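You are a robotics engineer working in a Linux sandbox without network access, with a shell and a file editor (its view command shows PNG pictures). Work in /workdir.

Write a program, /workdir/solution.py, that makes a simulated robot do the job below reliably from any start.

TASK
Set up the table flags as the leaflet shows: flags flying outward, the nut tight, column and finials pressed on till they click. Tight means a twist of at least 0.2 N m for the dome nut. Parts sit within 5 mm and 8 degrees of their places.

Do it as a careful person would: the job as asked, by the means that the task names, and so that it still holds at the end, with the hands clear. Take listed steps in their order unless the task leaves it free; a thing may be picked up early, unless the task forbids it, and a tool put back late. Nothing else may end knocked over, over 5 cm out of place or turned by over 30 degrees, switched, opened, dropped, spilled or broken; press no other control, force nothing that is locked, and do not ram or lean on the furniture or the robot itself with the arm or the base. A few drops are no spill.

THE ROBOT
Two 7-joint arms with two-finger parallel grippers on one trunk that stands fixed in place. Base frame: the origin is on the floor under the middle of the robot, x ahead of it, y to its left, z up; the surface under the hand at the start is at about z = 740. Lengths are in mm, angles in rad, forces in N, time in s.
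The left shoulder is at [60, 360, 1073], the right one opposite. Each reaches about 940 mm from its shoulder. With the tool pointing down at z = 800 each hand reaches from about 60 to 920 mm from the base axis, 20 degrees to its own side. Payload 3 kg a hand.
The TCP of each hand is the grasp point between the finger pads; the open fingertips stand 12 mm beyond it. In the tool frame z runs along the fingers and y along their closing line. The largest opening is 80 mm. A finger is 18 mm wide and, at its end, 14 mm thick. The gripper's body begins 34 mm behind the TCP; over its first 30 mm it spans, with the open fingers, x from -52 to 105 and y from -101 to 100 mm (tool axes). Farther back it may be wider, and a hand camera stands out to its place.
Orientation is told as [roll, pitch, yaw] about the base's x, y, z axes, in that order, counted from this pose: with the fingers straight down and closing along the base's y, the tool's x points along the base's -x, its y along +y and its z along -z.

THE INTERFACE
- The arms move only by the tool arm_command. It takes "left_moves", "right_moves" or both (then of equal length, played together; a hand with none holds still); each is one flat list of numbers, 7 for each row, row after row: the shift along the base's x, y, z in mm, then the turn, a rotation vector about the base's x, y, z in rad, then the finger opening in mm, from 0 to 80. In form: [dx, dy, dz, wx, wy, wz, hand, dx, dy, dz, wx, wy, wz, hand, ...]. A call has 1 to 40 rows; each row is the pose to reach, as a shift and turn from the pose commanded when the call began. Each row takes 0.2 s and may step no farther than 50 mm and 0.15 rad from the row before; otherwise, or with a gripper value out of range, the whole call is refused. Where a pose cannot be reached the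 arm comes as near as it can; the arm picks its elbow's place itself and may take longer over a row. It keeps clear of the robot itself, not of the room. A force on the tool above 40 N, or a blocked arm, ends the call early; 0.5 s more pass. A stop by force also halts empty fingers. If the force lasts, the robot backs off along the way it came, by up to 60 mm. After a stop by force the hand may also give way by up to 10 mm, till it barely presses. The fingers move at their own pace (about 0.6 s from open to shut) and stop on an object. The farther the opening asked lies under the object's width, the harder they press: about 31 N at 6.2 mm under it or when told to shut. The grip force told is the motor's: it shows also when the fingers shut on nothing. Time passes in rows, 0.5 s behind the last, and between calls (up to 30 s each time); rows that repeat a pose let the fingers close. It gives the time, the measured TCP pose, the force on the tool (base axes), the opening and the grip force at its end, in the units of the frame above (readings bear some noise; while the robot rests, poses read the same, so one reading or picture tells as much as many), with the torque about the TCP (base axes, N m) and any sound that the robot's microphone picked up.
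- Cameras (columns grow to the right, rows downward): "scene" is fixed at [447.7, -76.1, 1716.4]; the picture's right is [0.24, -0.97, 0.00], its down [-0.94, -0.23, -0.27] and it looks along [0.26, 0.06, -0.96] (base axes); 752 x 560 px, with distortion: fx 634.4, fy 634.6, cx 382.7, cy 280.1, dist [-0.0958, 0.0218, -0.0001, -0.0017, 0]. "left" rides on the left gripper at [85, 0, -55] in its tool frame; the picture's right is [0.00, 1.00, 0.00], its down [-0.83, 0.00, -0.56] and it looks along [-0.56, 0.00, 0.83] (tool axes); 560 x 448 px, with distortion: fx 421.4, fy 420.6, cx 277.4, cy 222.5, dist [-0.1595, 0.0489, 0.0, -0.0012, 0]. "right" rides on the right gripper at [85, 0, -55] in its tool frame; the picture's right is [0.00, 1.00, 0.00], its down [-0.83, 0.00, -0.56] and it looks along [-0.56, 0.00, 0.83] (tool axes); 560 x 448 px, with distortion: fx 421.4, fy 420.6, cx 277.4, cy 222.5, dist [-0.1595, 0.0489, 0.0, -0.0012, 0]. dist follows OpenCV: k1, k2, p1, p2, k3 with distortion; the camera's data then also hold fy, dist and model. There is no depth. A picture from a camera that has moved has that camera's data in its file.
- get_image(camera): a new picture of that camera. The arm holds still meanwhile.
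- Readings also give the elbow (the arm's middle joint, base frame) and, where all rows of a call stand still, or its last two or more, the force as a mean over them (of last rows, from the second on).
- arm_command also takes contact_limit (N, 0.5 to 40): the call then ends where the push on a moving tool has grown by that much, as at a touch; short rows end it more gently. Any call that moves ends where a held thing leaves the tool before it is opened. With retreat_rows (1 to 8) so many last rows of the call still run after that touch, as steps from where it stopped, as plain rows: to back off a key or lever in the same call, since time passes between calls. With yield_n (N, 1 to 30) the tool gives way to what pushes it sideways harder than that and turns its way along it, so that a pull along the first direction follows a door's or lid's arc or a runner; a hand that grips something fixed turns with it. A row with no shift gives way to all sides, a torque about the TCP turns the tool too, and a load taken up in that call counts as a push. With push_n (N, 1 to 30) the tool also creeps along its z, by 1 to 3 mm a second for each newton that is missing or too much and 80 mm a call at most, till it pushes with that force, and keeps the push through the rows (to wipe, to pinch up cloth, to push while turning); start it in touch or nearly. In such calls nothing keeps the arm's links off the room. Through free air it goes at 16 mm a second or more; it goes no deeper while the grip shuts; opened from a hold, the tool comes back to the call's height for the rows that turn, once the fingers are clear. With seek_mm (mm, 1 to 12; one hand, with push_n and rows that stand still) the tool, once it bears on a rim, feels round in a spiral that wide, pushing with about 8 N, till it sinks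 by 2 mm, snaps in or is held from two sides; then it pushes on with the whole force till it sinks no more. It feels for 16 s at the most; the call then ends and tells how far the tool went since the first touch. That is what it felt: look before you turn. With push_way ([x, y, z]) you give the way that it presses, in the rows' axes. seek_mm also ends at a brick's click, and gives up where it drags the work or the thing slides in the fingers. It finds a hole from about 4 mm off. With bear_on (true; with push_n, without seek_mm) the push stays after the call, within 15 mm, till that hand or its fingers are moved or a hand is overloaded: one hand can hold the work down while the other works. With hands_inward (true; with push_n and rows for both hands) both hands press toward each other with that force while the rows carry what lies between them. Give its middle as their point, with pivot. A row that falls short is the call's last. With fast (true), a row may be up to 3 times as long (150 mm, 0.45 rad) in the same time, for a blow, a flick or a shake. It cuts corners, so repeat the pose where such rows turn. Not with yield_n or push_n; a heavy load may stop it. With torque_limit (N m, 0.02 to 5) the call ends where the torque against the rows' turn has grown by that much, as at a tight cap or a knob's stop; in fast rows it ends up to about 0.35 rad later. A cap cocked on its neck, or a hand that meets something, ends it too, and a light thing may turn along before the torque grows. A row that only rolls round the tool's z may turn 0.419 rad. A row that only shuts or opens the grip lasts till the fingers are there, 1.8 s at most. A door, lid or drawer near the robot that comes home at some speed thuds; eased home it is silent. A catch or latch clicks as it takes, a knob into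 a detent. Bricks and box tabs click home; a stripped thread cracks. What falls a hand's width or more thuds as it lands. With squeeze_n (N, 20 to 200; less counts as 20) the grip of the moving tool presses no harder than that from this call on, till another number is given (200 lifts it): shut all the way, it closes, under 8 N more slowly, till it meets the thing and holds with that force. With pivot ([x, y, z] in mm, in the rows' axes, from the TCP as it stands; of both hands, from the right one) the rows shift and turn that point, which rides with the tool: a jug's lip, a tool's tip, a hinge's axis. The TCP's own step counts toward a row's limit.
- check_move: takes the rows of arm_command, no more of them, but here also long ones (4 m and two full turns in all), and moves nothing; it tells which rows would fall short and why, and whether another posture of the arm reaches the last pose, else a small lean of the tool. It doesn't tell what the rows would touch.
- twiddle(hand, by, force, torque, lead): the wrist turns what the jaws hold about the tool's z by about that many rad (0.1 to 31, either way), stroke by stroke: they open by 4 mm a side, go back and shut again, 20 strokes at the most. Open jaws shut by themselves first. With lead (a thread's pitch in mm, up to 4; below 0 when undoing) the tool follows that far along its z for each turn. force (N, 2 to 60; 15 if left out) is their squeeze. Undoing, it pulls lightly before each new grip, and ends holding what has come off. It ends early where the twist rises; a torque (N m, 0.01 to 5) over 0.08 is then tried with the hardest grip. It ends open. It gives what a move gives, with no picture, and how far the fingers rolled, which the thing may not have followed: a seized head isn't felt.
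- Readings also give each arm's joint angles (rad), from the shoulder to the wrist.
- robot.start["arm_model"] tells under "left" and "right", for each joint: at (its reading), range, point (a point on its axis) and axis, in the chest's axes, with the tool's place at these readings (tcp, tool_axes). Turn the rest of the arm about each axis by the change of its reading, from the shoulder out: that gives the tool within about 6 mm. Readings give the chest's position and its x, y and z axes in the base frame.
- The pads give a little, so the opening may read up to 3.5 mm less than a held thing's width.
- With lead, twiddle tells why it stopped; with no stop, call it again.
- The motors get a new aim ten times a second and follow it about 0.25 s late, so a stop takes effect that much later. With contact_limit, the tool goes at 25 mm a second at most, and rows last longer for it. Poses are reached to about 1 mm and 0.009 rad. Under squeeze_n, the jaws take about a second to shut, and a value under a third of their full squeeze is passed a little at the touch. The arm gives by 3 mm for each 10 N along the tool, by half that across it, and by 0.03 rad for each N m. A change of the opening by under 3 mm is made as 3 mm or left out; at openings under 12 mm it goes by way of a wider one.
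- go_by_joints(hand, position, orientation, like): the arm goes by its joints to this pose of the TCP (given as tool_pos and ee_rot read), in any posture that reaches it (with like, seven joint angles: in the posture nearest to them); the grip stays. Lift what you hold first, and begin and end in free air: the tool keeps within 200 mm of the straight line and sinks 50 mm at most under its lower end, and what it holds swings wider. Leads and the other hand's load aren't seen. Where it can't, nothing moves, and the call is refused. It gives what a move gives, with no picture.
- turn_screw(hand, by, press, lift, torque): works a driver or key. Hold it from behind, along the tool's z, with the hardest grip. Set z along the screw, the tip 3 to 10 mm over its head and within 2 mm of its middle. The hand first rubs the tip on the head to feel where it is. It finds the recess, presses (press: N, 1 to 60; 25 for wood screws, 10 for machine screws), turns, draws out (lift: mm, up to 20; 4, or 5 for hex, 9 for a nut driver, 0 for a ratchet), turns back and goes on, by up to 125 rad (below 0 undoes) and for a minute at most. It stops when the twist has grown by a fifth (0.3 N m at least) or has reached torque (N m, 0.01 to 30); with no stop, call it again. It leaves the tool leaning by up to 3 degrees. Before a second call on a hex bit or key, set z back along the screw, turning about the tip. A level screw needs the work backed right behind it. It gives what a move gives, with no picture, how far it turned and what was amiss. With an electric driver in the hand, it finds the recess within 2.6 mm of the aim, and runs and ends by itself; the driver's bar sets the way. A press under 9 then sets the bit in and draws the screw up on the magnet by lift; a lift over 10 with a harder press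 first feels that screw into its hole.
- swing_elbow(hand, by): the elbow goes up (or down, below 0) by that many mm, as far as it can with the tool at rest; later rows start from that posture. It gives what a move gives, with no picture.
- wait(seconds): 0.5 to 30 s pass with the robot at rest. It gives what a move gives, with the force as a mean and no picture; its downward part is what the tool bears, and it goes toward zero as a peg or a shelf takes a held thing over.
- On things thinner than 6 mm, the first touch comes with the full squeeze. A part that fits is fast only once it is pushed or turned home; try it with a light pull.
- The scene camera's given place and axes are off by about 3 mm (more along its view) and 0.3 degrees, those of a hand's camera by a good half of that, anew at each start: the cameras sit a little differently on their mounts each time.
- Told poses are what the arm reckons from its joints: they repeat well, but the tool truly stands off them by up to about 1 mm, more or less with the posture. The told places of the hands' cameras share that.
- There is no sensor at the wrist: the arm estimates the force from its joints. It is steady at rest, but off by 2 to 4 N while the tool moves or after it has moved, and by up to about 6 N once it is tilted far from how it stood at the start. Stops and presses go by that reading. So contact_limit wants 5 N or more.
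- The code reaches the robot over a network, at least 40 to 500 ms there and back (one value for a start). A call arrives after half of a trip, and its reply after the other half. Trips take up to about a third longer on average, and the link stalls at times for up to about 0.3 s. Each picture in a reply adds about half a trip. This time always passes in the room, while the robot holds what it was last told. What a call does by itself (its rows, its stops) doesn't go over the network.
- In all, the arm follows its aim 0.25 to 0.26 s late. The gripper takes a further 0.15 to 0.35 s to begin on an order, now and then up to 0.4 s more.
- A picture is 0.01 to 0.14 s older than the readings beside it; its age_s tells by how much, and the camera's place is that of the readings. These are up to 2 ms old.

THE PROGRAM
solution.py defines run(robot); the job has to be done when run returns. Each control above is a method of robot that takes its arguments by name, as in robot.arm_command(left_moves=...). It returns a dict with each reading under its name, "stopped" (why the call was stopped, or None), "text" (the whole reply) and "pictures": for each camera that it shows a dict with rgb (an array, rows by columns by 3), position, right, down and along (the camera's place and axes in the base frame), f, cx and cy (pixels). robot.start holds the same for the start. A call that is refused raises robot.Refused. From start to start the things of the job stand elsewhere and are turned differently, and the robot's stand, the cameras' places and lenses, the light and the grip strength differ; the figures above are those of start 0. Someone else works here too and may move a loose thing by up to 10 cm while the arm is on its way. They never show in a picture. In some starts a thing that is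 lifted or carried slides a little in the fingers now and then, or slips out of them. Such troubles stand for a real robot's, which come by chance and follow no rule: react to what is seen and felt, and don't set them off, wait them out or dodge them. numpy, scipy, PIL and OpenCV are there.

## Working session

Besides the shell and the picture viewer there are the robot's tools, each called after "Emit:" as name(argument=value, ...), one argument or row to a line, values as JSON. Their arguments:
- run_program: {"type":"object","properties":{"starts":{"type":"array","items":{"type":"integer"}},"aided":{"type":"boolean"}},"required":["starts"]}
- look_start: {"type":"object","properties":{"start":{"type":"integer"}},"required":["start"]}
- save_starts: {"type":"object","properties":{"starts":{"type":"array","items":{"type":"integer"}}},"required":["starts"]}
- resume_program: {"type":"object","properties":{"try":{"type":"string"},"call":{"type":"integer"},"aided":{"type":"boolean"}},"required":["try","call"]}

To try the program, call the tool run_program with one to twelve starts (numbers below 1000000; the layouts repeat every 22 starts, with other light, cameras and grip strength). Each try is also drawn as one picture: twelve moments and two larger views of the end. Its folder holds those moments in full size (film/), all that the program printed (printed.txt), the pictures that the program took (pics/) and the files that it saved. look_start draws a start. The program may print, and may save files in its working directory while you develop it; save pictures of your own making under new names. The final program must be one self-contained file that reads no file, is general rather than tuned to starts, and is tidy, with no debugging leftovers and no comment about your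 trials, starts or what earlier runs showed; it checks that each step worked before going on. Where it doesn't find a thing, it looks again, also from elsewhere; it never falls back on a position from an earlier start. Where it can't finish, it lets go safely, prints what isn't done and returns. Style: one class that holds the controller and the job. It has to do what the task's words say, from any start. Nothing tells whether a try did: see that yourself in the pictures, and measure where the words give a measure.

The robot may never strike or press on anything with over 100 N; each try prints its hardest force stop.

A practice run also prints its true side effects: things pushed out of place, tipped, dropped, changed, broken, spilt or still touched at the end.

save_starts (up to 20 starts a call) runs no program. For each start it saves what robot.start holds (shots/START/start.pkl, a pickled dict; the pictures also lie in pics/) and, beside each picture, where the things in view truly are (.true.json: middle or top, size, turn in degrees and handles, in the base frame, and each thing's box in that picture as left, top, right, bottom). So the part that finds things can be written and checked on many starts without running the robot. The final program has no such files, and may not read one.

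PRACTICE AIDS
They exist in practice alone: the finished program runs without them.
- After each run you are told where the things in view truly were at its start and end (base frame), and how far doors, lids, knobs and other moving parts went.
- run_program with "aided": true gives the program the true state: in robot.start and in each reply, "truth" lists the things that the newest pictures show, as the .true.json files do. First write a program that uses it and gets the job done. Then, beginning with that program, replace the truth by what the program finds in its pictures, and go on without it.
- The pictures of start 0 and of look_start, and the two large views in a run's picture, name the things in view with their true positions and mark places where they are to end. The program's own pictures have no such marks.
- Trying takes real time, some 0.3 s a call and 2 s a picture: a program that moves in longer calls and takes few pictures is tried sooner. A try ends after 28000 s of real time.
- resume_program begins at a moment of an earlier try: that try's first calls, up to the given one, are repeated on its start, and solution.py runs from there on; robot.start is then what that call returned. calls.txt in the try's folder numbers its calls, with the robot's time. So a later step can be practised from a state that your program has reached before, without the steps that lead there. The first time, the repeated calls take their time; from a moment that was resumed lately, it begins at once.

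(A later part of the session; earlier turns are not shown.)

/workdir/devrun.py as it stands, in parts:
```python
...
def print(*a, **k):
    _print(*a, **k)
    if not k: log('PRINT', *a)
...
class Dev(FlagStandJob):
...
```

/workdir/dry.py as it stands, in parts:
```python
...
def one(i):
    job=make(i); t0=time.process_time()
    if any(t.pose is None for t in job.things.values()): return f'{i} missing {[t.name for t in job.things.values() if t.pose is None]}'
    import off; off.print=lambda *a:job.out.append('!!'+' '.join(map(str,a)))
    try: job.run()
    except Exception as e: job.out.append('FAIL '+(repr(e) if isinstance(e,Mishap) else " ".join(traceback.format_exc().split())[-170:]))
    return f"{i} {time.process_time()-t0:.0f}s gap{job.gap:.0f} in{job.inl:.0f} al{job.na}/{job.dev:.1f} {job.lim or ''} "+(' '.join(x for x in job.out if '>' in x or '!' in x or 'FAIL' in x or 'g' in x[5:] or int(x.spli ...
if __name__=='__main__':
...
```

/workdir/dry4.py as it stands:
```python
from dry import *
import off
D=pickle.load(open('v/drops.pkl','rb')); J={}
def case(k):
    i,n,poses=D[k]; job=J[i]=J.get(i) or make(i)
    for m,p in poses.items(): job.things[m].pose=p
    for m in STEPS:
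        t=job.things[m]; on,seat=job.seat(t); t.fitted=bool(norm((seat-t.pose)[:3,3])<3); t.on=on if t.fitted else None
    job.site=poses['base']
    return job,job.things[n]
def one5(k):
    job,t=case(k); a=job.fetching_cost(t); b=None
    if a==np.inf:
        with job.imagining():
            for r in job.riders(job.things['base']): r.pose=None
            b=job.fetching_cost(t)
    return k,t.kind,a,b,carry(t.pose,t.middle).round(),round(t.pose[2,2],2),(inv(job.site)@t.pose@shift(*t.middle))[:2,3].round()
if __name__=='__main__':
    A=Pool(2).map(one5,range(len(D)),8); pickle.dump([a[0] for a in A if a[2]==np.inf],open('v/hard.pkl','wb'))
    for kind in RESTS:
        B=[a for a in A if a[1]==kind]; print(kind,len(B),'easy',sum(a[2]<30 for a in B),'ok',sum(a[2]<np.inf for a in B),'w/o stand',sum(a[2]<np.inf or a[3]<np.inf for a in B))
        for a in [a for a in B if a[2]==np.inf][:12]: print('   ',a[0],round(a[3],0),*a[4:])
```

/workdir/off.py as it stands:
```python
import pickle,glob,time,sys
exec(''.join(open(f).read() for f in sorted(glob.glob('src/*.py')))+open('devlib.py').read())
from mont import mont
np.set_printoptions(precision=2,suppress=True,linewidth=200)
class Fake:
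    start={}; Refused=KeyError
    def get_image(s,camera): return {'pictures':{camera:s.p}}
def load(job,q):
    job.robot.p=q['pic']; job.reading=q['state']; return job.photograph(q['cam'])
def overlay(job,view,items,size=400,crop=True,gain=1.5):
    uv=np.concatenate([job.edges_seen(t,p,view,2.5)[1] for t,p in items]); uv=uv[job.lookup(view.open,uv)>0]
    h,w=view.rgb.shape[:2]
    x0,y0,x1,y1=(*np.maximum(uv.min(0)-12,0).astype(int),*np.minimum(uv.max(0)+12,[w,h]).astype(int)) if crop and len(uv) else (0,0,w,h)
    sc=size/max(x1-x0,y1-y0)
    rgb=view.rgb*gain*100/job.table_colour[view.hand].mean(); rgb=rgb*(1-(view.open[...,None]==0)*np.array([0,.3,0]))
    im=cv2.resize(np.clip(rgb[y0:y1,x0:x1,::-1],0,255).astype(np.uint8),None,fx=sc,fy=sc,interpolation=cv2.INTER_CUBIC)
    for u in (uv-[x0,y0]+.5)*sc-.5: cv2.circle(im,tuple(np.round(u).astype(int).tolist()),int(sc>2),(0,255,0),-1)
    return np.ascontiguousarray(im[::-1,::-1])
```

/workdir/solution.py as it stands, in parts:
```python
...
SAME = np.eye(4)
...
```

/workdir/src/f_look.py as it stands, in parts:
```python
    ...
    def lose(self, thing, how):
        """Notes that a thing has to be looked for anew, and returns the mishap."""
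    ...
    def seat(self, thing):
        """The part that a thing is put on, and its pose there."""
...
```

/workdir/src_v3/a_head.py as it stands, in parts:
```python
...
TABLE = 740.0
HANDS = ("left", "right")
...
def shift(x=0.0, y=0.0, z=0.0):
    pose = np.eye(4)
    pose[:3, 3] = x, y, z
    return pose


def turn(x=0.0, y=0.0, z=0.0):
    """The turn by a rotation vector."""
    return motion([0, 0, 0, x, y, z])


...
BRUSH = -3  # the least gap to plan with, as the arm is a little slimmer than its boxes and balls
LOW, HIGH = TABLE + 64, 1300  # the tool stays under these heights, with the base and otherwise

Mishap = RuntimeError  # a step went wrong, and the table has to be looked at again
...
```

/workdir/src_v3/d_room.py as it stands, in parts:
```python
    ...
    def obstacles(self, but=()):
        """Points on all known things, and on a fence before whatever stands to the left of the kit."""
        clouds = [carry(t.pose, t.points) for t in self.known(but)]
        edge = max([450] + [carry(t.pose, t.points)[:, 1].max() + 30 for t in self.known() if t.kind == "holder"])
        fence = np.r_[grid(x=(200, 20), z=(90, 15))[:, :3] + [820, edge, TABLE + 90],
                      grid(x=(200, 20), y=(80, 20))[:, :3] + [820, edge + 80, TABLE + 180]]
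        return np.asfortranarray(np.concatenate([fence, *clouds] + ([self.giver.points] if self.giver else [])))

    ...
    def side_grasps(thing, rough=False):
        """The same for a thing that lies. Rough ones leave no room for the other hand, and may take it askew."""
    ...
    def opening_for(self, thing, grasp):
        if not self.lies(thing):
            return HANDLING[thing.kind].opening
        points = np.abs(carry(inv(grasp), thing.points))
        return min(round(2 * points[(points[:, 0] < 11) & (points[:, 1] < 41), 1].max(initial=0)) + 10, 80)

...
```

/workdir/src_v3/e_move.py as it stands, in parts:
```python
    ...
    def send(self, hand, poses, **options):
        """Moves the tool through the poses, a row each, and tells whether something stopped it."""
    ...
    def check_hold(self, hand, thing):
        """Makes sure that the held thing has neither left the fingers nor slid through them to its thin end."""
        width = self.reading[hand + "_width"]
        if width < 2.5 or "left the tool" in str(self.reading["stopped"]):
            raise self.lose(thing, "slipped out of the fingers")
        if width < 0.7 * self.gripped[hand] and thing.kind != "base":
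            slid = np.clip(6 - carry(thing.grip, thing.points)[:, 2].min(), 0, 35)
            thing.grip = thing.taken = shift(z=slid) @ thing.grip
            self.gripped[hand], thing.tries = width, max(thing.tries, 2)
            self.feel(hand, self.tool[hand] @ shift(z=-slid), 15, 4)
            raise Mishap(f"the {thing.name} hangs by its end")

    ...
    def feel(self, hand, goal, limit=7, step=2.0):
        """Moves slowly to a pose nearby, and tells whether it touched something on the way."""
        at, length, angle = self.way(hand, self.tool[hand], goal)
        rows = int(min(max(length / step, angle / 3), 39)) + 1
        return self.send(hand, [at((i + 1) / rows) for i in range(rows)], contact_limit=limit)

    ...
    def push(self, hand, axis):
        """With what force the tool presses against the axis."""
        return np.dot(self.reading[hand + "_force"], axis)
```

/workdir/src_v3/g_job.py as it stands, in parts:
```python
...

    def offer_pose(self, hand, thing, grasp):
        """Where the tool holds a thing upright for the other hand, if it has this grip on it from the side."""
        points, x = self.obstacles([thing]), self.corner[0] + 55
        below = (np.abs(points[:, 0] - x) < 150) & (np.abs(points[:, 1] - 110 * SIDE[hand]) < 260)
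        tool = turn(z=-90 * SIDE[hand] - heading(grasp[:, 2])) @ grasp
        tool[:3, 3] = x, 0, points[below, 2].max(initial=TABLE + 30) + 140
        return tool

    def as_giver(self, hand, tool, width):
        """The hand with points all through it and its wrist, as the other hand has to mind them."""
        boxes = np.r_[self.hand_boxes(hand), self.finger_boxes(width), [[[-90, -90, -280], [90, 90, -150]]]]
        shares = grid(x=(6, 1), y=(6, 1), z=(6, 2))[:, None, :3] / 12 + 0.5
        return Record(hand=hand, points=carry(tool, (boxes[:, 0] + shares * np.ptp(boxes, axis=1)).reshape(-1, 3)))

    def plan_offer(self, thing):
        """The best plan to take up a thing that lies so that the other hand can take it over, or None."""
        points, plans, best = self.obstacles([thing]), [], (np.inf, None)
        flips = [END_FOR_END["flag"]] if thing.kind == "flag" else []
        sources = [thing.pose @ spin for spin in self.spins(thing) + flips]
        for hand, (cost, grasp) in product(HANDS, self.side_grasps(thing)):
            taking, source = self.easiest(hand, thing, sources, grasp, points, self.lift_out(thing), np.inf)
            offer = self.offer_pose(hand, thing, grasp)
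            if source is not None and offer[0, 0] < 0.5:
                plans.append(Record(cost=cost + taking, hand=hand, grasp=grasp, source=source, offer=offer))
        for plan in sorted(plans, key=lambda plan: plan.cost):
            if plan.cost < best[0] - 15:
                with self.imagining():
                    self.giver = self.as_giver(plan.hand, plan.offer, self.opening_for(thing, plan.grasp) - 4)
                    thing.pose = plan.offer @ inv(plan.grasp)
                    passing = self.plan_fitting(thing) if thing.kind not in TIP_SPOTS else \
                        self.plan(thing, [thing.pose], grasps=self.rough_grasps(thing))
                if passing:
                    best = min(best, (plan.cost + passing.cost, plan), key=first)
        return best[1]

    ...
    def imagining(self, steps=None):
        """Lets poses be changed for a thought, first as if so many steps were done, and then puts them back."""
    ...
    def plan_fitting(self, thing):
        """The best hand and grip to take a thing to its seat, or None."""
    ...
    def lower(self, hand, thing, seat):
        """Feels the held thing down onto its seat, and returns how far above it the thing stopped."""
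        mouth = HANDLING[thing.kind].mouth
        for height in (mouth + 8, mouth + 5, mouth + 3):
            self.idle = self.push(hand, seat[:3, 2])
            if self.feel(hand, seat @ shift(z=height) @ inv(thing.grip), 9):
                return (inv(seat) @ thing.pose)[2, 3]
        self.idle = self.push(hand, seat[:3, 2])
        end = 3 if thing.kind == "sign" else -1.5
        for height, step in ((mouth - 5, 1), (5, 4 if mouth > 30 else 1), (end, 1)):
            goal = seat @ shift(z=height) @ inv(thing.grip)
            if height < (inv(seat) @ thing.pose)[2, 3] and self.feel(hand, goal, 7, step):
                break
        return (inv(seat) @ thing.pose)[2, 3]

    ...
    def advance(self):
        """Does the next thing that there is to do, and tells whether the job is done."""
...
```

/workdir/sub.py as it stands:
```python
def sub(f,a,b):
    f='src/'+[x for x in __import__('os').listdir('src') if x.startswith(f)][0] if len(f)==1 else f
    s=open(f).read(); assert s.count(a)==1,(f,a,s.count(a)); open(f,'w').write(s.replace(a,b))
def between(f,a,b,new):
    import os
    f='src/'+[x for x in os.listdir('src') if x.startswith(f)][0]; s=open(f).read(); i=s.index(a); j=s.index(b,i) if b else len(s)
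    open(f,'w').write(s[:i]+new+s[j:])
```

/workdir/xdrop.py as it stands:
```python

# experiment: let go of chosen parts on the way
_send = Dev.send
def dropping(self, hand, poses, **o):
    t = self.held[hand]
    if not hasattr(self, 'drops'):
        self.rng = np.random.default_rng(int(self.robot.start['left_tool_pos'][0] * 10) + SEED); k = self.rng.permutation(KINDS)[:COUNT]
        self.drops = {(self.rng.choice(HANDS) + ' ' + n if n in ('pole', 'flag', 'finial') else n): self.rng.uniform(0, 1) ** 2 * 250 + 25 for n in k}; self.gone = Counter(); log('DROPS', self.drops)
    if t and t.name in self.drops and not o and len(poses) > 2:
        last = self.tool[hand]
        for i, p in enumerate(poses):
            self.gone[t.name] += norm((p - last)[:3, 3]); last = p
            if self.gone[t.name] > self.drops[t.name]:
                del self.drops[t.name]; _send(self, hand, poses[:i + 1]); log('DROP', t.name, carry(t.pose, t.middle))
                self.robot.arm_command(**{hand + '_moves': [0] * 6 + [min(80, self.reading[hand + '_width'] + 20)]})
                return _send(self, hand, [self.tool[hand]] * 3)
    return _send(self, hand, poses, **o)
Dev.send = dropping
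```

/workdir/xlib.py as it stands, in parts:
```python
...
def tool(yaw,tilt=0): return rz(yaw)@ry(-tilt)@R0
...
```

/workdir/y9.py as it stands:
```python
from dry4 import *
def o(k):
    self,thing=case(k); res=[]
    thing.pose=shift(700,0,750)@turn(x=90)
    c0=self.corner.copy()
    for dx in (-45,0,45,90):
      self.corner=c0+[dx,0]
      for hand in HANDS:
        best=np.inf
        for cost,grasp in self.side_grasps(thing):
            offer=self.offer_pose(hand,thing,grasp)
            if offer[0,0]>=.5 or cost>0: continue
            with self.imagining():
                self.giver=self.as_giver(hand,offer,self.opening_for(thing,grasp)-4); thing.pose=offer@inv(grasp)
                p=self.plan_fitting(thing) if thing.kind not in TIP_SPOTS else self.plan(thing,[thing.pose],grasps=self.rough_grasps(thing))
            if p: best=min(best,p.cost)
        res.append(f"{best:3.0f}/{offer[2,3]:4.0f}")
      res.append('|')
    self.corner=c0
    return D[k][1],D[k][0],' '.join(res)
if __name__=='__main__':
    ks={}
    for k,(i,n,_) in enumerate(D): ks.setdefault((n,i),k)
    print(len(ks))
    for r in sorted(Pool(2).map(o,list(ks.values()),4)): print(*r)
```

```bash
kill -- -$(cat /tmp/bash_jobs.1000/89741eb9f632/pid); cd /workdir; cat v/y9.txt | head; export OMP_NUM_THREADS=1 OPENBLAS_NUM_THREADS=1 MALLOC_TRIM_THRESHOLD_=1000000000 MALLOC_MMAP_THRESHOLD_=1000000000; cat > y10.py <<'E'
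from y9 import *
if __name__=='__main__':
    ks={}
    for k,(i,n,_) in enumerate(D):
        if 'flag' in n and i in (0,2,3,9,5,8,13,17): ks.setdefault((n,i),k)
    print(len(ks),flush=True)
    for r in Pool(2).imap(o,list(ks.values())): print(*r,flush=True)
E
timeout 100 python y10.py
```

```text
220
16
left flag 0  13/ 911  22/ 911 |  13/ 928  30/ 928 | inf/1134 inf/1134 | inf/1134 inf/1134 |
right flag 0  19/ 911 inf/ 911 |  22/ 928 inf/ 928 | inf/1134 inf/1134 | inf/1134 inf/1134 |
left flag 2  17/1065 inf/1134 | inf/1134 inf/1134 | inf/1134 inf/1134 | inf/1134 inf/1134 |
right flag 2  32/1065 inf/1134 | inf/1134 inf/1134 | inf/1134 inf/1134 | inf/1134 inf/1134 |
left flag 3 inf/ 928  27/ 910 | inf/1134 inf/1134 | inf/1134 inf/1134 | inf/1134 inf/1134 |
right flag 3  31/ 928  34/ 910 | inf/1134  22/1134 | inf/1134 inf/1134 | inf/1134 inf/1134 |
left flag 5  10/ 911  19/ 911 |  14/1134 inf/1134 |  19/1134 inf/1134 | inf/1134 inf/1134 |
right flag 5  24/1103  24/1103 | inf/1134 inf/1134 | inf/1134 inf/1134 | inf/1134 inf/1134 |
left flag 8  16/ 911  20/ 966 | inf/1134 inf/1134 | inf/1134 inf/1134 | inf/1134 inf/1134 |
right flag 8  19/ 911  15/ 926 | inf/1134  20/1134 | inf/1134 inf/1134 | inf/1134 inf/1134 |
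left flag 9 inf/1134 inf/1134 | inf/1134 inf/1134 | inf/1134 inf/1134 | inf/1134 inf/1134 |
right flag 9 inf/1134 inf/1134 | inf/1134 inf/1134 | inf/1134 inf/1134 | inf/1134 inf/1134 |
left flag 13 inf/ 911  19/ 911 | inf/1134 inf/1134 | inf/1134 inf/1134 | inf/1134 inf/1134 |
right flag 13  19/ 911  10/ 911 | inf/1134  14/1134 | inf/1134  20/1134 | inf/1134 inf/1134 |
left flag 17  12/ 911  21/ 911 |  21/1129 inf/1134 | inf/1134 inf/1134 | inf/1134 inf/1134 |
right flag 17  17/ 911  25/ 911 | inf/1129 inf/1134 | inf/1134 inf/1134 | inf/1134 inf/1134 |
```

```bash
cd /workdir; for d in $(ls -d runs/0*/ | awk -F_ '!s[$1]++'); do echo $d $(grep -h -A5 "def offer_pose" $d/solution.py 2>/dev/null | grep -E "tool\[:3, 3\]|corner" | cut -c1-110 | tr -s ' '); done | awk 'NF>1'; grep -l "hold_out(.* flag" runs/*/log.txt | while read f; do echo $f $(grep -A40 "hold_out(.* flag" $f | grep -c withdraw) $(tail -1 ${f%log.txt}printed.txt | cut -c1-60); done
```

```text
runs/027_start110/ points, x = self.obstacles([thing]), self.corner[0] + 55 tool[:3, 3] = x, 0, points[below, 2].max(initial=TABLE + 30) + 140
runs/028_start110/ points, x = self.obstacles([thing]), self.corner[0] + 55 tool[:3, 3] = x, 0, points[below, 2].max(initial=TABLE + 30) + 140
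runs/029_start0/ points, x = self.obstacles([thing]), self.corner[0] + 55 tool[:3, 3] = x, 0, points[below, 2].max(initial=TABLE + 30) + 140
runs/030_start110/ points, x = self.obstacles([thing]), self.corner[0] + 55 tool[:3, 3] = x, 0, points[below, 2].max(initial=TABLE + 30) + 140
runs/031_start110/ points, x = self.obstacles([thing]), self.corner[0] + 55 tool[:3, 3] = x, 0, points[below, 2].max(initial=TABLE + 30) + 140
runs/032_start112/ points, x = self.obstacles([thing]), self.corner[0] + 55 tool[:3, 3] = x, 0, points[below, 2].max(initial=TABLE + 30) + 140
runs/033_start112/ points, x = self.obstacles([thing]), self.corner[0] + 55 tool[:3, 3] = x, 0, points[below, 2].max(initial=TABLE + 30) + 140
runs/034_start112/ points, x = self.obstacles([thing]), self.corner[0] + 55 tool[:3, 3] = x, 0, points[below, 2].max(initial=TABLE + 30) + 140
runs/035_start200/ points, x = self.obstacles([thing]), self.corner[0] + 55 tool[:3, 3] = x, 0, points[below, 2].max(initial=TABLE + 30) + 140
runs/038_start112/ points, x = self.obstacles([thing]), self.corner[0] + 55 tool[:3, 3] = x, 0, points[below, 2].max(initial=TABLE + 30) + 140
runs/042_start110/ points, x = self.obstacles([thing]), self.corner[0] + 55 tool[:3, 3] = x, 0, points[below, 2].max(initial=TABLE + 30) + 140
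runs/044_start111/ points, x = self.obstacles([thing]), self.corner[0] + 55 tool[:3, 3] = x, 0, points[below, 2].max(initial=TABLE + 30) + 140
runs/045_start111/ points, x = self.obstacles([thing]), self.corner[0] + 55 tool[:3, 3] = x, 0, points[below, 2].max(initial=TABLE + 30) + 140
runs/046_start110/ points, x = self.obstacles([thing]), self.corner[0] + 55 tool[:3, 3] = x, 0, points[below, 2].max(initial=TABLE + 30) + 140
runs/047_start220/ points, x = self.obstacles([thing]), self.corner[0] + 55 tool[:3, 3] = x, 0, points[below, 2].max(initial=TABLE + 30) + 140
runs/048_start225/ points, x = self.obstacles([thing]), self.corner[0] + 55 tool[:3, 3] = x, 0, points[below, 2].max(initial=TABLE + 30) + 140
runs/051_start1/ points, x = self.obstacles([thing]), self.corner[0] + 55 tool[:3, 3] = x, 0, points[below, 2].max(initial=TABLE + 30) + 140
runs/052_start1/ points, x = self.obstacles([thing]), self.corner[0] + 55 tool[:3, 3] = x, 0, points[below, 2].max(initial=TABLE + 30) + 140
runs/053_start231/ points, x = self.obstacles([thing]), self.corner[0] + 55 tool[:3, 3] = x, 0, points[below, 2].max(initial=TABLE + 30) + 140
runs/054_start222/ points, x = self.obstacles([thing]), self.corner[0] + 55 tool[:3, 3] = x, 0, points[below, 2].max(initial=TABLE + 30) + 140
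runs/028_start123/log.txt 0 Not done: the right flag is not fitted, the left finial is n
runs/031_start111/log.txt 1 The table flags are set up.
runs/034_start115/log.txt 1 The table flags are set up.
runs/034_start121/log.txt 1 The table flags are set up.
runs/034_start125/log.txt 0 Not done: the right flag is not fitted, the left finial is n
runs/038_start112/log.txt 1 The table flags are set up.
runs/054_start222/log.txt 0 Not done: the left flag is not fitted, the right flag is not
runs/054_start237/log.txt 1 The table flags are set up.
```

```bash
cd /workdir && export OMP_NUM_THREADS=1 OPENBLAS_NUM_THREADS=1 MALLOC_TRIM_THRESHOLD_=1000000000 MALLOC_MMAP_THRESHOLD_=1000000000 && cat > p2.py <<'E'
from sub import *
sub('g','''    def offer_pose(self, hand, thing, grasp):
        """Where the tool holds a thing upright for the other hand, if it has this grip on it from the side."""
        points, x = self.obstacles([thing]), self.corner[0] + 55
''','''    def offer_pose(self, hand, thing, grasp, x):
        """Where the tool holds a thing upright for the other hand, so far ahead, with this grip from the side."""
        points = self.obstacles([thing])
''')
sub('g','''            offer = self.offer_pose(hand, thing, grasp)
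            if source is not None and offer[0, 0] < 0.5:
                plans.append(Record(cost=cost + taking, hand=hand, grasp=grasp, source=source, offer=offer))
        for plan in sorted(plans, key=lambda plan: plan.cost):
            if plan.cost < best[0] - 15:
''','''            for x in np.arange(self.corner[0] + 55, NEAREST_OFFER, -40):
                offer, risk = self.offer_pose(hand, thing, grasp, x), (self.corner[0] + 55 - x) / 3
                if source is not None and offer[0, 0] < 0.5:
                    plans.append((cost + taking + risk,
                                  Record(cost=cost + taking, hand=hand, grasp=grasp, source=source, offer=offer)))
        for cost, plan in sorted(plans, key=first):
            if cost < best[0] - 15:
''')
sub('g','''best = min(best, (plan.cost + passing.cost, plan), key=first)''','''best = min(best, (cost + passing.cost, plan), key=first)''')
sub('a','''LOW, HIGH = TABLE + 64''','''NEAREST_OFFER = 460  # how near to the robot a part may be passed from hand to hand
LOW, HIGH = TABLE + 64''')
sub('e','''        """Makes sure that the held thing has neither left the fingers nor slid through them to its thin end."""
        width = self.reading[hand + "_width"]
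        if width < 2.5 or "left the tool" in str(self.reading["stopped"]):
            raise self.lose(thing, "slipped out of the fingers")
''','''        """Makes sure that the held thing has neither left the fingers nor slid through them to its thin end."""
        width = self.reading[hand + "_width"]
        if width < 2.5:
            raise self.lose(thing, "slipped out of the fingers")
        if "left the tool" in str(self.reading["stopped"]):
            self.gripped[hand], thing.tries = 0, 5
            self.send(hand, [self.tool[hand]] * 4)  # the fingers shut, unless they have caught it again
            raise Mishap(f"the {thing.name} has turned in the fingers")
''')
sub('g','''        for height in (mouth + 8, mouth + 5, mouth + 3):
            self.idle = self.push(hand, seat[:3, 2])
            if self.feel(hand, seat @ shift(z=height) @ inv(thing.grip), 9):
                return (inv(seat) @ thing.pose)[2, 3]
''','''        for height in (mouth + 8, mouth + 5, mouth + 3):
            self.idle = self.push(hand, seat[:3, 2])
            if self.feel(hand, seat @ shift(z=height) @ inv(thing.grip), 9):
                return (inv(seat) @ thing.pose)[2, 3]
        if norm((inv(seat) @ thing.pose)[:2, 3]) > 5:
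            raise Mishap(f"the {hand} arm fell short")
''')
E
python p2.py; cat > y10.py <<'E'
from dry4 import *
def o(k):
    self,thing=case(k); res=[]
    thing.pose=shift(700,0,750)@turn(x=90)
    for x in np.arange(self.corner[0]+55,NEAREST_OFFER,-40)[1:]:
      for hand in HANDS:
        best=np.inf
        for cost,grasp in self.side_grasps(thing):
            offer=self.offer_pose(hand,thing,grasp,x)
            if offer[0,0]>=.5 or cost>0: continue
            with self.imagining():
                self.giver=self.as_giver(hand,offer,self.opening_for(thing,grasp)-4); thing.pose=offer@inv(grasp)
                p=self.plan_fitting(thing)
            if p: best=min(best,p.cost)
        res.append(f"{best:3.0f}/{offer[2,3]:4.0f}")
      res.append(f'@{x:.0f} |')
    return D[k][1],D[k][0],' '.join(res)
if __name__=='__main__':
    ks={}
    for k,(i,n,_) in enumerate(D):
        if 'flag' in n or n=='sign': ks.setdefault((n,i),k)
    for r in Pool(2).imap(o,[ks[k] for k in sorted(ks)]): print(*r,flush=True)
E
timeout 120 python y10.py; grep -h -B1 "PRINT the .* slipped out" runs/054*/log.txt | grep "left the tool" | head -3; grep -n "left the tool" -B12 runs/054_start228/calls.txt | head -5
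```

```text
left flag 0  13/ 911  22/ 911 @517 |  13/ 910  20/ 911 @477 |
left flag 1  14/ 928  20/ 911 @513 |  14/ 928  18/ 911 @473 |
left flag 2  17/1065 inf/1134 @567 |  14/1065 inf/1134 @527 |  13/ 911  21/ 911 @487 |
left flag 3 inf/ 928  28/ 910 @565 | inf/ 911  20/ 910 @525 | inf/ 911  17/ 910 @485 |
left flag 4  26/ 928  19/ 911 @513 |  25/ 911  17/ 911 @473 |
left flag 5  10/ 911  20/ 911 @515 |  10/ 911  17/ 911 @475 |
left flag 6  22/ 966  21/ 966 @517 |  20/ 911  18/ 966 @477 |
left flag 7  25/ 928  20/ 911 @517 |  17/ 911  17/ 910 @477 |
left flag 8  15/ 911  21/ 966 @517 |  16/ 911  17/ 911 @477 |
left flag 9 inf/1134 inf/1134 @567 |  15/ 911  22/ 911 @527 |  15/ 910  19/ 910 @487 |
left flag 10  29/ 911  20/ 911 @515 |  21/ 911  17/ 911 @475 |
left flag 11  27/ 928  19/ 911 @515 |  21/ 928  17/ 911 @475 |
left flag 12  12/ 911  23/ 911 @517 |  10/ 910  20/ 910 @477 |
left flag 13 inf/ 911  20/ 911 @515 |  33/ 910  17/ 911 @475 |
left flag 14  14/ 911  20/ 910 @515 |  14/ 911  18/ 910 @475 |
left flag 15  13/ 928  23/ 966 @517 |  10/ 911  19/ 911 @477 |
left flag 16  25/ 911  19/ 911 @515 |  15/ 911  17/ 911 @475 |
left flag 17  12/ 911  21/ 911 @519 |  12/ 911  19/ 911 @479 |
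left flag 18 inf/1134  14/1134 @517 |  21/ 911  13/ 910 @477 |
left flag 19  14/ 911  21/ 911 @517 |  14/ 911  18/ 911 @477 |
left flag 20  10/ 928  20/ 928 @517 |  10/ 911  18/ 911 @477 |
left flag 21  31/ 966  20/ 966 @517 |  19/ 928  17/ 911 @477 |
right flag 0  20/ 911 inf/ 911 @517 |  17/ 910  22/ 911 @477 |
right flag 1  20/ 928 inf/ 911 @513 |  17/ 928  18/ 911 @473 |
right flag 2  32/1065 inf/1134 @567 |  19/1065  23/1134 @527 |  16/ 911  18/ 911 @487 |
right flag 3  31/ 928  35/ 910 @565 |  29/ 911  14/ 910 @525 |  27/ 911  11/ 910 @485 |
right flag 4  23/ 928  11/ 911 @513 |  20/ 911  10/ 911 @473 |
right flag 5  24/1108  25/1108 @515 |  17/ 911 inf/ 911 @475 |
right flag 6  22/ 926  17/ 926 @517 |  19/ 911  17/ 911 @477 |
right flag 7  20/ 928  17/ 911 @517 |  17/ 911  16/ 910 @477 |
right flag 8  19/ 911  16/ 926 @517 |  17/ 911  14/ 911 @477 |
right flag 9 inf/1134 inf/1134 @567 |  19/ 911  27/ 911 @527 |  17/ 910  18/ 910 @487 |
right flag 10  22/ 911  11/ 911 @515 |  19/ 911  11/ 911 @475 |
right flag 11  23/ 928  16/ 911 @515 |  20/ 928  16/ 911 @475 |
right flag 12  20/ 911 inf/ 911 @517 |  17/ 910 inf/ 910 @477 |
right flag 13  20/ 911  10/ 911 @515 |  17/ 910  10/ 911 @475 |
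right flag 14  19/ 911 inf/ 910 @515 |  17/ 911  18/ 910 @475 |
right flag 15  18/ 928 inf/ 928 @517 |  17/ 911  41/ 911 @477 |
right flag 16  19/ 911  17/ 911 @515 |  17/ 911  14/ 911 @475 |
right flag 17  17/ 911  27/ 911 @519 |  17/ 911  18/ 911 @479 |
right flag 18  32/1134  12/1134 @517 |  17/ 911  10/ 910 @477 |
right flag 19  20/ 911 inf/ 911 @517 |  17/ 911  18/ 911 @477 |
right flag 20  24/1109  27/1109 @517 |  17/ 911 inf/ 911 @477 |
right flag 21  20/ 928  13/ 926 @517 |  17/ 928  13/ 911 @477 |
sign 0 inf/ 910 inf/ 910 @517 | inf/ 910 inf/ 910 @477 |
sign 1 inf/ 910 inf/ 910 @513 | inf/ 910 inf/ 910 @473 |
sign 2 inf/1087 inf/1153 @567 | inf/1087 inf/1153 @527 | inf/ 910 inf/1109 @487 |
sign 3 inf/1145 inf/1145 @565 | inf/ 910 inf/ 910 @525 | inf/ 910 inf/ 910 @485 |
sign 4 inf/ 910 inf/ 910 @513 | inf/ 910 inf/ 910 @473 |
sign 5 inf/1108 inf/1108 @515 | inf/ 910 inf/ 910 @475 |
sign 6 inf/ 926 inf/ 926 @517 | inf/ 910 inf/ 910 @477 |
sign 7 inf/ 910 inf/ 910 @517 | inf/ 910 inf/ 910 @477 |
sign 8 inf/ 910 inf/1106 @517 | inf/ 910 inf/ 910 @477 |
sign 9 inf/1153 inf/1153 @567 | inf/ 910 inf/1099 @527 | inf/ 910 inf/ 910 @487 |
sign 10 inf/ 910 inf/ 910 @515 | inf/ 910 inf/ 910 @475 |
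sign 11 inf/ 910 inf/ 910 @515 | inf/ 910 inf/ 910 @475 |
sign 12 inf/ 910 inf/ 910 @517 | inf/ 910 inf/ 910 @477 |
sign 13 inf/1105 inf/1105 @515 | inf/ 910 inf/ 910 @475 |
sign 14 inf/ 910 inf/ 910 @515 | inf/ 910 inf/ 910 @475 |
sign 15 inf/ 910 inf/ 926 @517 | inf/ 910 inf/ 910 @477 |
sign 16 inf/ 910 inf/ 910 @515 | inf/ 910 inf/ 910 @475 |
sign 17 inf/ 910 inf/1108 @519 | inf/ 910 inf/ 910 @479 |
sign 18 inf/1153 inf/1153 @517 | inf/1105 inf/1105 @477 |
sign 19 inf/ 910 inf/ 910 @517 | inf/ 910 inf/ 910 @477 |
sign 20 inf/1109 inf/1109 @517 | inf/ 910 inf/ 910 @477 |
sign 21 inf/ 926 inf/ 926 @517 | inf/ 926 inf/ 910 @477 |
   ! 144 ['stopped in row 4 (right hand): the held thing left the tool; the commanded pose is now the measured one']
   ! 210 ['stopped in row 6 (right hand): the held thing left the tool; the commanded pose is now the measured one']
   ! 276 ['heard: thud', 'stopped in row 5 (right hand): the held thing left the tool; the commanded pose is now the measured one']
```

```bash
cd /workdir && export OMP_NUM_THREADS=1 OPENBLAS_NUM_THREADS=1 MALLOC_TRIM_THRESHOLD_=1000000000 MALLOC_MMAP_THRESHOLD_=1000000000 && cat > y11.py <<'E'
from dry4 import *
import signal
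def o(k):
    job,t=case(k); job.out=[]; job.lim=set(); job.tight=True; job.gap=30; job.balked=[]; job.giver=None; job.held=dict.fromkeys(HANDS); t0=time.process_time()
    for x in job.things.values(): x.moves=0
    PO=type(job).plan_offer
    def alarm(*a): raise Mishap('timeout')
    signal.signal(signal.SIGALRM,alarm); signal.alarm(25)
    try:
        for _ in range(6):
            job.advance()
            if job.giver: job.out.append(str(job.tool[job.giver.hand][:3,3].round()))
            if t.fitted: break
    except Exception as e: job.out.append('FAIL '+repr(e))
    signal.alarm(0); J.clear()
    return k,D[k][1],D[k][0],t.fitted,f"{time.process_time()-t0:.0f}s",job.lim,round(job.gap),' '.join(x.split('@')[0] for x in job.out)
if __name__=='__main__':
    ks={}
    for k,(i,n,_) in enumerate(D):
        if sys.argv[1] in n and i in eval(sys.argv[2]): ks.setdefault((n,i),k)
    for r in Pool(2).imap(o,[ks[k] for k in sorted(ks)]): print(*r,flush=True)
E
timeout 100 python y11.py flag "(0,2,3,5,9,13)"; timeout 70 python y11.py sign "(0,2,3,5,9,13,18,20)"
```

```text
10 left flag 0 True 1s set() 10 lfla:L9/90 [557.   0. 928.] lfla:R13/20g30.0
50 left flag 2 True 3s set() 27 lfla:L7/90>775,292 lfla:L0/90 [ 567.    0. 1065.] lfla:R17/20g20.9
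72 left flag 3 True 3s set() 20 lfla:L39/90>652,280 lfla:R21/90 [565.   0. 910.] lfla:L17/20g8.4
116 left flag 5 True 2s {7} 28 lfla:L27/90>638,-370 lfla:R7/90 [ 555.   -0. 1134.] lfla:L16/10g5.2
206 left flag 9 True 2s set() 30 lfla:L7/90 [527.  -0. 911.] lfla:R15/30g21.1
292 left flag 13 True 3s set() 21 lfla:L14/90>562,-110 lfla:R6/90 [ 555.   -0. 1134.] lfla:L19/0g1.6
12 right flag 0 True 7s set() 14 rfla:R21/90>638,265 rfla:R5/90 [477.   0. 911.] rfla:L22/40g21.7
52 right flag 2 True 3s set() 21 rfla:R37/90>740,297 rfla:L6/90 [ 607.    0. 1134.] rfla:R26/0g1.6
74 right flag 3 True 1s set() 27 rfla:R10/90 [ 605.   -0. 1134.] rfla:L22/0g8.1
118 right flag 5 True 5s set() 18 rfla:R7/90>638,-370 rfla:R1/90 [ 515.    0. 1108.] rfla:L25/30g21.1
208 right flag 9 True 2s set() 30 rfla:R11/90 [ 567.    0. 1134.] rfla:L31/20g30.0
294 right flag 13 True 2s set() 19 rfla:R14/90>622,-65 rfla:R1/90 [ 555.   -0. 1134.] rfla:L14/10g16.8
18 sign 0 True 3s {2} 4 sig:L13/90>587,107 sig:R7/90 [557.  -0. 910.] sig:L38/10g-0.2
58 sign 2 True 4s {2, 4} 7 sig:L10/90>660,288 sig:L5/90 [ 607.   -0. 1153.] sig:R43/10g-0.2
80 sign 3 True 6s set() 7 sig:L7/90>658,268 sig:L6/90 [ 605.    0. 1153.] sig:R45/10g-0.2
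124 sign 5 True 4s set() 7 sig:L11/90>617,328 sig:L6/90 [ 555.    0. 1153.] sig:R35/10g-0.2
214 sign 9 True 2s {2, 4} 7 sig:L12/90 [ 607.    0. 1153.] sig:R43/10g-0.2
300 sign 13 False 25s set() 30 FAIL RuntimeError('timeout')
412 sign 18 True 5s set() 7 sig:L23/94>600,147 sig:R6/90 [ 557.   -0. 1153.] sig:L34/10g-0.2
454 sign 20 False 25s set() 30 FAIL RuntimeError('timeout')
```

```bash
cd /workdir && cat build.sh && ./build.sh && cat >> solution.py <<'E'
SEED, COUNT, KINDS = 5, 1, ['flag']
E
cat xdrop.py >> solution.py && cat >> solution.py <<'E'
_offer = Dev.offer_pose
def offer_near(self, hand, thing, grasp, x):
    limit = (500, 530)[int(self.robot.start['left_tool_pos'][0] * 10) % 2]
    return SAME if thing.kind == 'flag' and x > limit else _offer(self, hand, thing, grasp, x)
Dev.offer_pose = offer_near
_adv = Dev.advance
Dev.advance = lambda self: self.things['right flag'].fitted or self.reading['time'] > 2000 or _adv(self)
E
python -c "import solution"
```

```text
#!/bin/bash
cd /workdir
if [ "$1" = final ]; then (cat src/*.py; printf '\n\ndef run(robot):\n    FlagStandJob(robot).run()\n') > solution.py
else cat src/*.py devlib.py devrun.py > solution.py; fi
python3 -m py_compile solution.py && wc -l solution.py
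2249 solution.py
```

Emit:
run_program(
  starts=[222,241,119,110,113,122],
  aided=true,
)

```text
start 222: the program ran to its end; ended at 1159 s after 442 calls; force stops 0; side effects: none; picture: runs/055_start222/film.png
truly, at the start (base frame, mm): flag stand base middle [774.0, -83.0, 756.0], turned 19.0 degrees; two socket yoke middle [622.0, -8.0, 760.0], turned -95.0 degrees; flag pole middle [836.0, 132.0, 847.0], turned -51.0 degrees; blue flag middle [761.0, 138.0, 789.0], turned 129.0 degrees; flag pole middle [826.0, -284.0, 847.0], turned -110.0 degrees; red flag middle [759.0, -310.0, 789.0], turned -110.0 degrees; welcome sign middle [727.0, 105.0, 770.0], turned -51.0 degrees; square column middle [606.0, 107.0, 773.0], turned 114.0 degrees; dome nut middle [635.0, -332.0, 750.0], turned -26.0 degrees; spear finial middle [581.0, -41.0, 755.0], turned -129.0 degrees; spear finial middle [585.0, -172.0, 755.0], turned -164.0 degrees; flag holder middle [765.0, -307.0, 763.0], turned -110.0 degrees; flag holder middle [767.0, 138.0, 763.0], turned -51.0 degrees; thumb nut middle [705.0, 480.0, 748.0], turned -180.0 degrees
truly, at the end (base frame, mm): flag stand base middle [689.0, -86.0, 756.0], turned -120.0 degrees; two socket yoke middle [699.0, -92.0, 824.0], turned -121.0 degrees; flag pole middle [733.0, -36.0, 902.0], turned -31.0 degrees; blue flag middle [765.0, 18.0, 930.0], turned 60.0 degrees; flag pole middle [665.0, -148.0, 902.0], turned -121.0 degrees; red flag middle [634.0, -203.0, 930.0], turned -120.0 degrees; welcome sign middle [727.0, 105.0, 770.0], turned -51.0 degrees; square column middle [699.0, -92.0, 791.0], turned 60.0 degrees; dome nut middle [699.0, -92.0, 825.0], turned 7.0 degrees; spear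 finial middle [581.0, -41.0, 755.0], turned -129.0 degrees; spear finial middle [585.0, -172.0, 755.0], turned -164.0 degrees
the base is not where it was
the right flag slipped out of the fingers
the right flag slipped out of the fingers
Not done: the left finial is not fitted, the right finial is not fitted, the sign is not fitted

start 241: the program ran to its end; ended at 1006 s after 433 calls; force stops 0; side effects: none; picture: runs/055_start241/film.png
truly, at the start (base frame, mm): flag stand base middle [706.0, 55.0, 756.0], turned -91.0 degrees; two socket yoke middle [833.0, 133.0, 760.0], turned -60.0 degrees; flag pole middle [678.0, 209.0, 847.0], turned -117.0 degrees; blue flag middle [653.0, 280.0, 789.0], turned 63.0 degrees; flag pole middle [697.0, -149.0, 847.0], turned -99.0 degrees; red flag middle [636.0, -187.0, 789.0], turned -99.0 degrees; welcome sign middle [609.0, 297.0, 770.0], turned -117.0 degrees; square column middle [544.0, -29.0, 773.0], turned 99.0 degrees; dome nut middle [852.0, 20.0, 750.0], turned 118.0 degrees; spear finial middle [535.0, 98.0, 755.0], turned 161.0 degrees; spear finial middle [530.0, -104.0, 755.0], turned 26.0 degrees; flag holder middle [641.0, -183.0, 763.0], turned -99.0 degrees; flag holder middle [655.0, 273.0, 763.0], turned -117.0 degrees
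truly, at the end (base frame, mm): flag stand base middle [691.0, 26.0, 756.0], turned -103.0 degrees; two socket yoke middle [703.0, 23.0, 824.0], turned -103.0 degrees; flag pole middle [718.0, 87.0, 902.0], turned -133.0 degrees; blue flag middle [732.0, 148.0, 930.0], turned 77.0 degrees; flag pole middle [688.0, -40.0, 902.0], turned -88.0 degrees; red flag middle [674.0, -101.0, 930.0], turned -102.0 degrees; welcome sign middle [609.0, 297.0, 770.0], turned -117.0 degrees; square column middle [703.0, 24.0, 791.0], turned 77.0 degrees; dome nut middle [703.0, 24.0, 825.0], turned 75.0 degrees; spear finial middle [535.0, 98.0, 755.0], turned 161.0 degrees; spear finial middle [530.0, -104.0, 755.0], turned 26.0 degrees; flag holder middle [655.0, 273.0, 763.0], turned -117.0 degrees
the nut has slid in the fingers
the left flag slipped out of the fingers
Not done: the left finial is not fitted, the right finial is not fitted, the sign is not fitted

start 119: the program ran to its end; ended at 890 s after 395 calls; force stops 0; side effects: none; picture: runs/055_start119/film.png
truly, at the start (base frame, mm): flag stand base middle [815.0, -5.0, 756.0], turned -172.0 degrees; two socket yoke middle [676.0, -46.0, 760.0], turned 96.0 degrees; flag pole middle [806.0, 155.0, 847.0], turned -85.0 degrees; blue flag middle [747.0, 202.0, 789.0], turned 96.0 degrees; flag pole middle [796.0, -177.0, 847.0], turned -65.0 degrees; red flag middle [767.0, -243.0, 789.0], turned -65.0 degrees; welcome sign middle [701.0, 193.0, 770.0], turned -84.0 degrees; square column middle [614.0, -119.0, 773.0], turned -94.0 degrees; dome nut middle [599.0, -60.0, 750.0], turned 8.0 degrees; spear finial middle [639.0, 51.0, 755.0], turned 141.0 degrees; spear finial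 middle [646.0, -234.0, 755.0], turned -101.0 degrees; flag holder middle [770.0, -237.0, 763.0], turned -65.0 degrees; flag holder middle [753.0, 198.0, 763.0], turned -84.0 degrees
truly, at the end (base frame, mm): flag stand base middle [711.0, -37.0, 756.0], turned -105.0 degrees; two socket yoke middle [722.0, -41.0, 824.0], turned 74.0 degrees; flag pole middle [740.0, 22.0, 902.0], turned -61.0 degrees; blue flag middle [758.0, 83.0, 930.0], turned 74.0 degrees; flag pole middle [704.0, -104.0, 902.0], turned -77.0 degrees; red flag middle [686.0, -164.0, 930.0], turned -106.0 degrees; welcome sign middle [701.0, 193.0, 770.0], turned -84.0 degrees; square column middle [722.0, -40.0, 791.0], turned -105.0 degrees; dome nut middle [722.0, -40.0, 825.0], turned 47.0 degrees; spear finial middle [639.0, 51.0, 755.0], turned 141.0 degrees; spear finial middle [646.0, -234.0, 755.0], turned -101.0 degrees
the right flag slipped out of the fingers
Not done: the left finial is not fitted, the right finial is not fitted, the sign is not fitted

start 110: the program ran to its end; ended at 840 s after 337 calls; force stops 0; side effects: none; picture: runs/055_start110/film.png
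truly, at the start (base frame, mm): flag stand base middle [743.0, -61.0, 756.0], turned -142.0 degrees; two socket yoke middle [632.0, -236.0, 760.0], turned -66.0 degrees; flag pole middle [808.0, 89.0, 847.0], turned -101.0 degrees; blue flag middle [764.0, 150.0, 789.0], turned 79.0 degrees; flag pole middle [822.0, -203.0, 847.0], turned -85.0 degrees; red flag middle [772.0, -256.0, 789.0], turned -85.0 degrees; welcome sign middle [717.0, 154.0, 770.0], turned -101.0 degrees; square column middle [526.0, 90.0, 773.0], turned 148.0 degrees; dome nut middle [621.0, 159.0, 750.0], turned 22.0 degrees; spear finial middle [634.0, 97.0, 755.0], turned -100.0 degrees; spear finial middle [571.0, -263.0, 755.0], turned 167.0 degrees; flag holder middle [768.0, 144.0, 763.0], turned -101.0 degrees; grooved post middle [775.0, 481.0, 834.0], turned -90.0 degrees; thumb nut middle [655.0, 480.0, 748.0], turned 180.0 degrees
truly, at the end (base frame, mm): flag stand base middle [710.0, -73.0, 756.0], turned -92.0 degrees; two socket yoke middle [722.0, -73.0, 824.0], turned 88.0 degrees; flag pole middle [725.0, -8.0, 902.0], turned -77.0 degrees; blue flag middle [728.0, 55.0, 930.0], turned 87.0 degrees; flag pole middle [719.0, -139.0, 902.0], turned -92.0 degrees; red flag middle [717.0, -201.0, 930.0], turned -92.0 degrees; welcome sign middle [717.0, 154.0, 770.0], turned -101.0 degrees; square column middle [722.0, -73.0, 791.0], turned 88.0 degrees; dome nut middle [722.0, -73.0, 825.0], turned 122.0 degrees; spear finial middle [634.0, 97.0, 755.0], turned -100.0 degrees; spear finial middle [571.0, -263.0, 755.0], turned 167.0 degrees
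the left flag slipped out of the fingers
Not done: the left finial is not fitted, the right finial is not fitted, the sign is not fitted

start 113: the program ran to its end; ended at 1032 s after 464 calls; force stops 0; side effects: none; picture: runs/055_start113/film.png
truly, at the start (base frame, mm): flag stand base middle [818.0, 111.0, 756.0], turned -21.0 degrees; two socket yoke middle [913.0, 304.0, 760.0], turned -103.0 degrees; flag pole middle [822.0, 359.0, 847.0], turned -58.0 degrees; blue flag middle [748.0, 373.0, 789.0], turned 123.0 degrees; flag pole middle [782.0, -36.0, 847.0], turned -81.0 degrees; red flag middle [736.0, -92.0, 789.0], turned -81.0 degrees; welcome sign middle [711.0, 344.0, 770.0], turned -57.0 degrees; square column middle [621.0, 205.0, 773.0], turned -58.0 degrees; dome nut middle [610.0, 88.0, 750.0], turned 108.0 degrees; spear finial middle [675.0, 188.0, 755.0], turned -56.0 degrees; spear finial middle [614.0, 160.0, 755.0], turned -168.0 degrees; flag holder middle [740.0, -86.0, 763.0], turned -81.0 degrees; flag holder middle [755.0, 372.0, 763.0], turned -57.0 degrees
truly, at the end (base frame, mm): flag stand base middle [732.0, 103.0, 756.0], turned -106.0 degrees; two socket yoke middle [744.0, 100.0, 824.0], turned -106.0 degrees; flag pole middle [762.0, 163.0, 902.0], turned -45.0 degrees; blue flag middle [778.0, 223.0, 930.0], turned 75.0 degrees; flag pole middle [725.0, 37.0, 902.0], turned -102.0 degrees; red flag middle [708.0, -23.0, 930.0], turned -106.0 degrees; welcome sign middle [711.0, 344.0, 770.0], turned -58.0 degrees; square column middle [743.0, 100.0, 791.0], turned -16.0 degrees; dome nut middle [743.0, 100.0, 825.0], turned 15.0 degrees; spear finial middle [675.0, 188.0, 755.0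], turned -56.0 degrees; spear finial middle [614.0, 160.0, 755.0], turned -168.0 degrees
the base slipped out of the fingers
the left flag slipped out of the fingers
Not done: the left finial is not fitted, the right finial is not fitted, the sign is not fitted

start 122: the program ran to its end; ended at 1253 s after 462 calls; force stops 0; side effects: none; picture: runs/055_start122/film.png
truly, at the start (base frame, mm): flag stand base middle [767.0, -35.0, 756.0], turned 30.0 degrees; two socket yoke middle [592.0, -105.0, 760.0], turned 160.0 degrees; flag pole middle [802.0, 128.0, 847.0], turned -99.0 degrees; blue flag middle [757.0, 189.0, 789.0], turned 81.0 degrees; flag pole middle [802.0, -226.0, 847.0], turned -73.0 degrees; red flag middle [764.0, -288.0, 789.0], turned -73.0 degrees; welcome sign middle [710.0, 192.0, 770.0], turned -99.0 degrees; square column middle [615.0, 111.0, 773.0], turned -152.0 degrees; dome nut middle [833.0, -155.0, 750.0], turned 101.0 degrees; spear finial middle [643.0, 15.0, 755.0], turned 178.0 degrees; spear finial middle [655.0, -186.0, 755.0], turned 15.0 degrees; flag holder middle [761.0, 183.0, 763.0], turned -99.0 degrees; flag holder middle [767.0, -282.0, 763.0], turned -73.0 degrees; grooved post middle [775.0, 481.0, 834.0], turned -90.0 degrees; thumb nut middle [655.0, 480.0, 748.0], turned 180.0 degrees; grooved post middle [775.0, 546.0, 834.0], turned -90.0 degrees
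truly, at the end (base frame, mm): flag stand base middle [711.0, -92.0, 756.0], turned -76.0 degrees; two socket yoke middle [723.0, -89.0, 824.0], turned -76.0 degrees; flag pole middle [706.0, -25.0, 902.0], turned -76.0 degrees; blue flag middle [630.0, 46.0, 758.0], turned -168.0 degrees; flag pole middle [739.0, -152.0, 902.0], turned -76.0 degrees; red flag middle [764.0, -288.0, 789.0], turned -73.0 degrees; welcome sign middle [710.0, 192.0, 770.0], turned -99.0 degrees; square column middle [722.0, -89.0, 791.0], turned -166.0 degrees; dome nut middle [722.0, -89.0, 825.0], turned -25.0 degrees; spear finial middle [643.0, 15.0, 756.0], turned 178.0 degrees; spear finial middle [655.0, -186.0, 755.0], turned 15.0 degrees
the left flag slipped out of the fingers
the hand touched something on its way to the left flag
the hand touched something on its way to the left flag
the hand touched something on its way to the left flag
the hand touched something on its way to the left flag
the hand touched something on its way to the left flag
Not done: the left flag is not fitted, the right flag is not fitted, the left finial is not fitted, the right finial is not fitted, the sign is not fitted
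```

```bash
cd /workdir; grep -n -A22 "find_again(left flag" runs/055_start122/log.txt | grep -v -E "set_fingers|sweep|survey" | cut -c1-230 | head -70
```

```text
304:    [295 p52 t612] find_again(left flag, [rec,rec]) -> True 79.0s left flag s=0.96 err [ 0.  -0.6  1.2] 0.2
305-[307 p54 t672] hold_out(left flag)
306-[307 p54 t672] set_aside(left flag)
307-[307 p54 t672] pick(left flag, plan(left,19.5,tilt 90))
308-[307 p54 t672] take_hold(left flag, plan(left,19.5,tilt 90))
310-    [309 p55 t699] refresh(left flag, [rec]) -> True  left flag s=0.60 err [ 0.2 -0.1  1.2] 0.4
311-    [309 p55 t699] feel(left, [672.5  67.7 789. ]/21, 10, 4) -> False  [0.6, -0.3, 1.2] 0.02 79.6 0.1 [672.8  67.7 789.6]
312-    [311 p56 t702] refresh(left flag, [rec,rec]) -> True  left flag s=0.52 err [ 0.1 -0.1  1.2] 0.3
313-   ! 312 ["stopped in row 6 (left hand): the force on the tool changed by as much as was asked; the commanded pose now lies on the row's line, as far along as the tool got"]
314-    [311 p56 t702] feel(left, [681.5  61.9 772.2]/21, 10, 4) -> True  [-0.4, 0.0, 1.1] 0.04 79.6 0.1 [680.4  63.1 775.2]
315-PRINT the hand touched something on its way to the left flag
326-    [340 p64 t768] locate(leaflet, [rec,rec]) -> True 2.9s
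```

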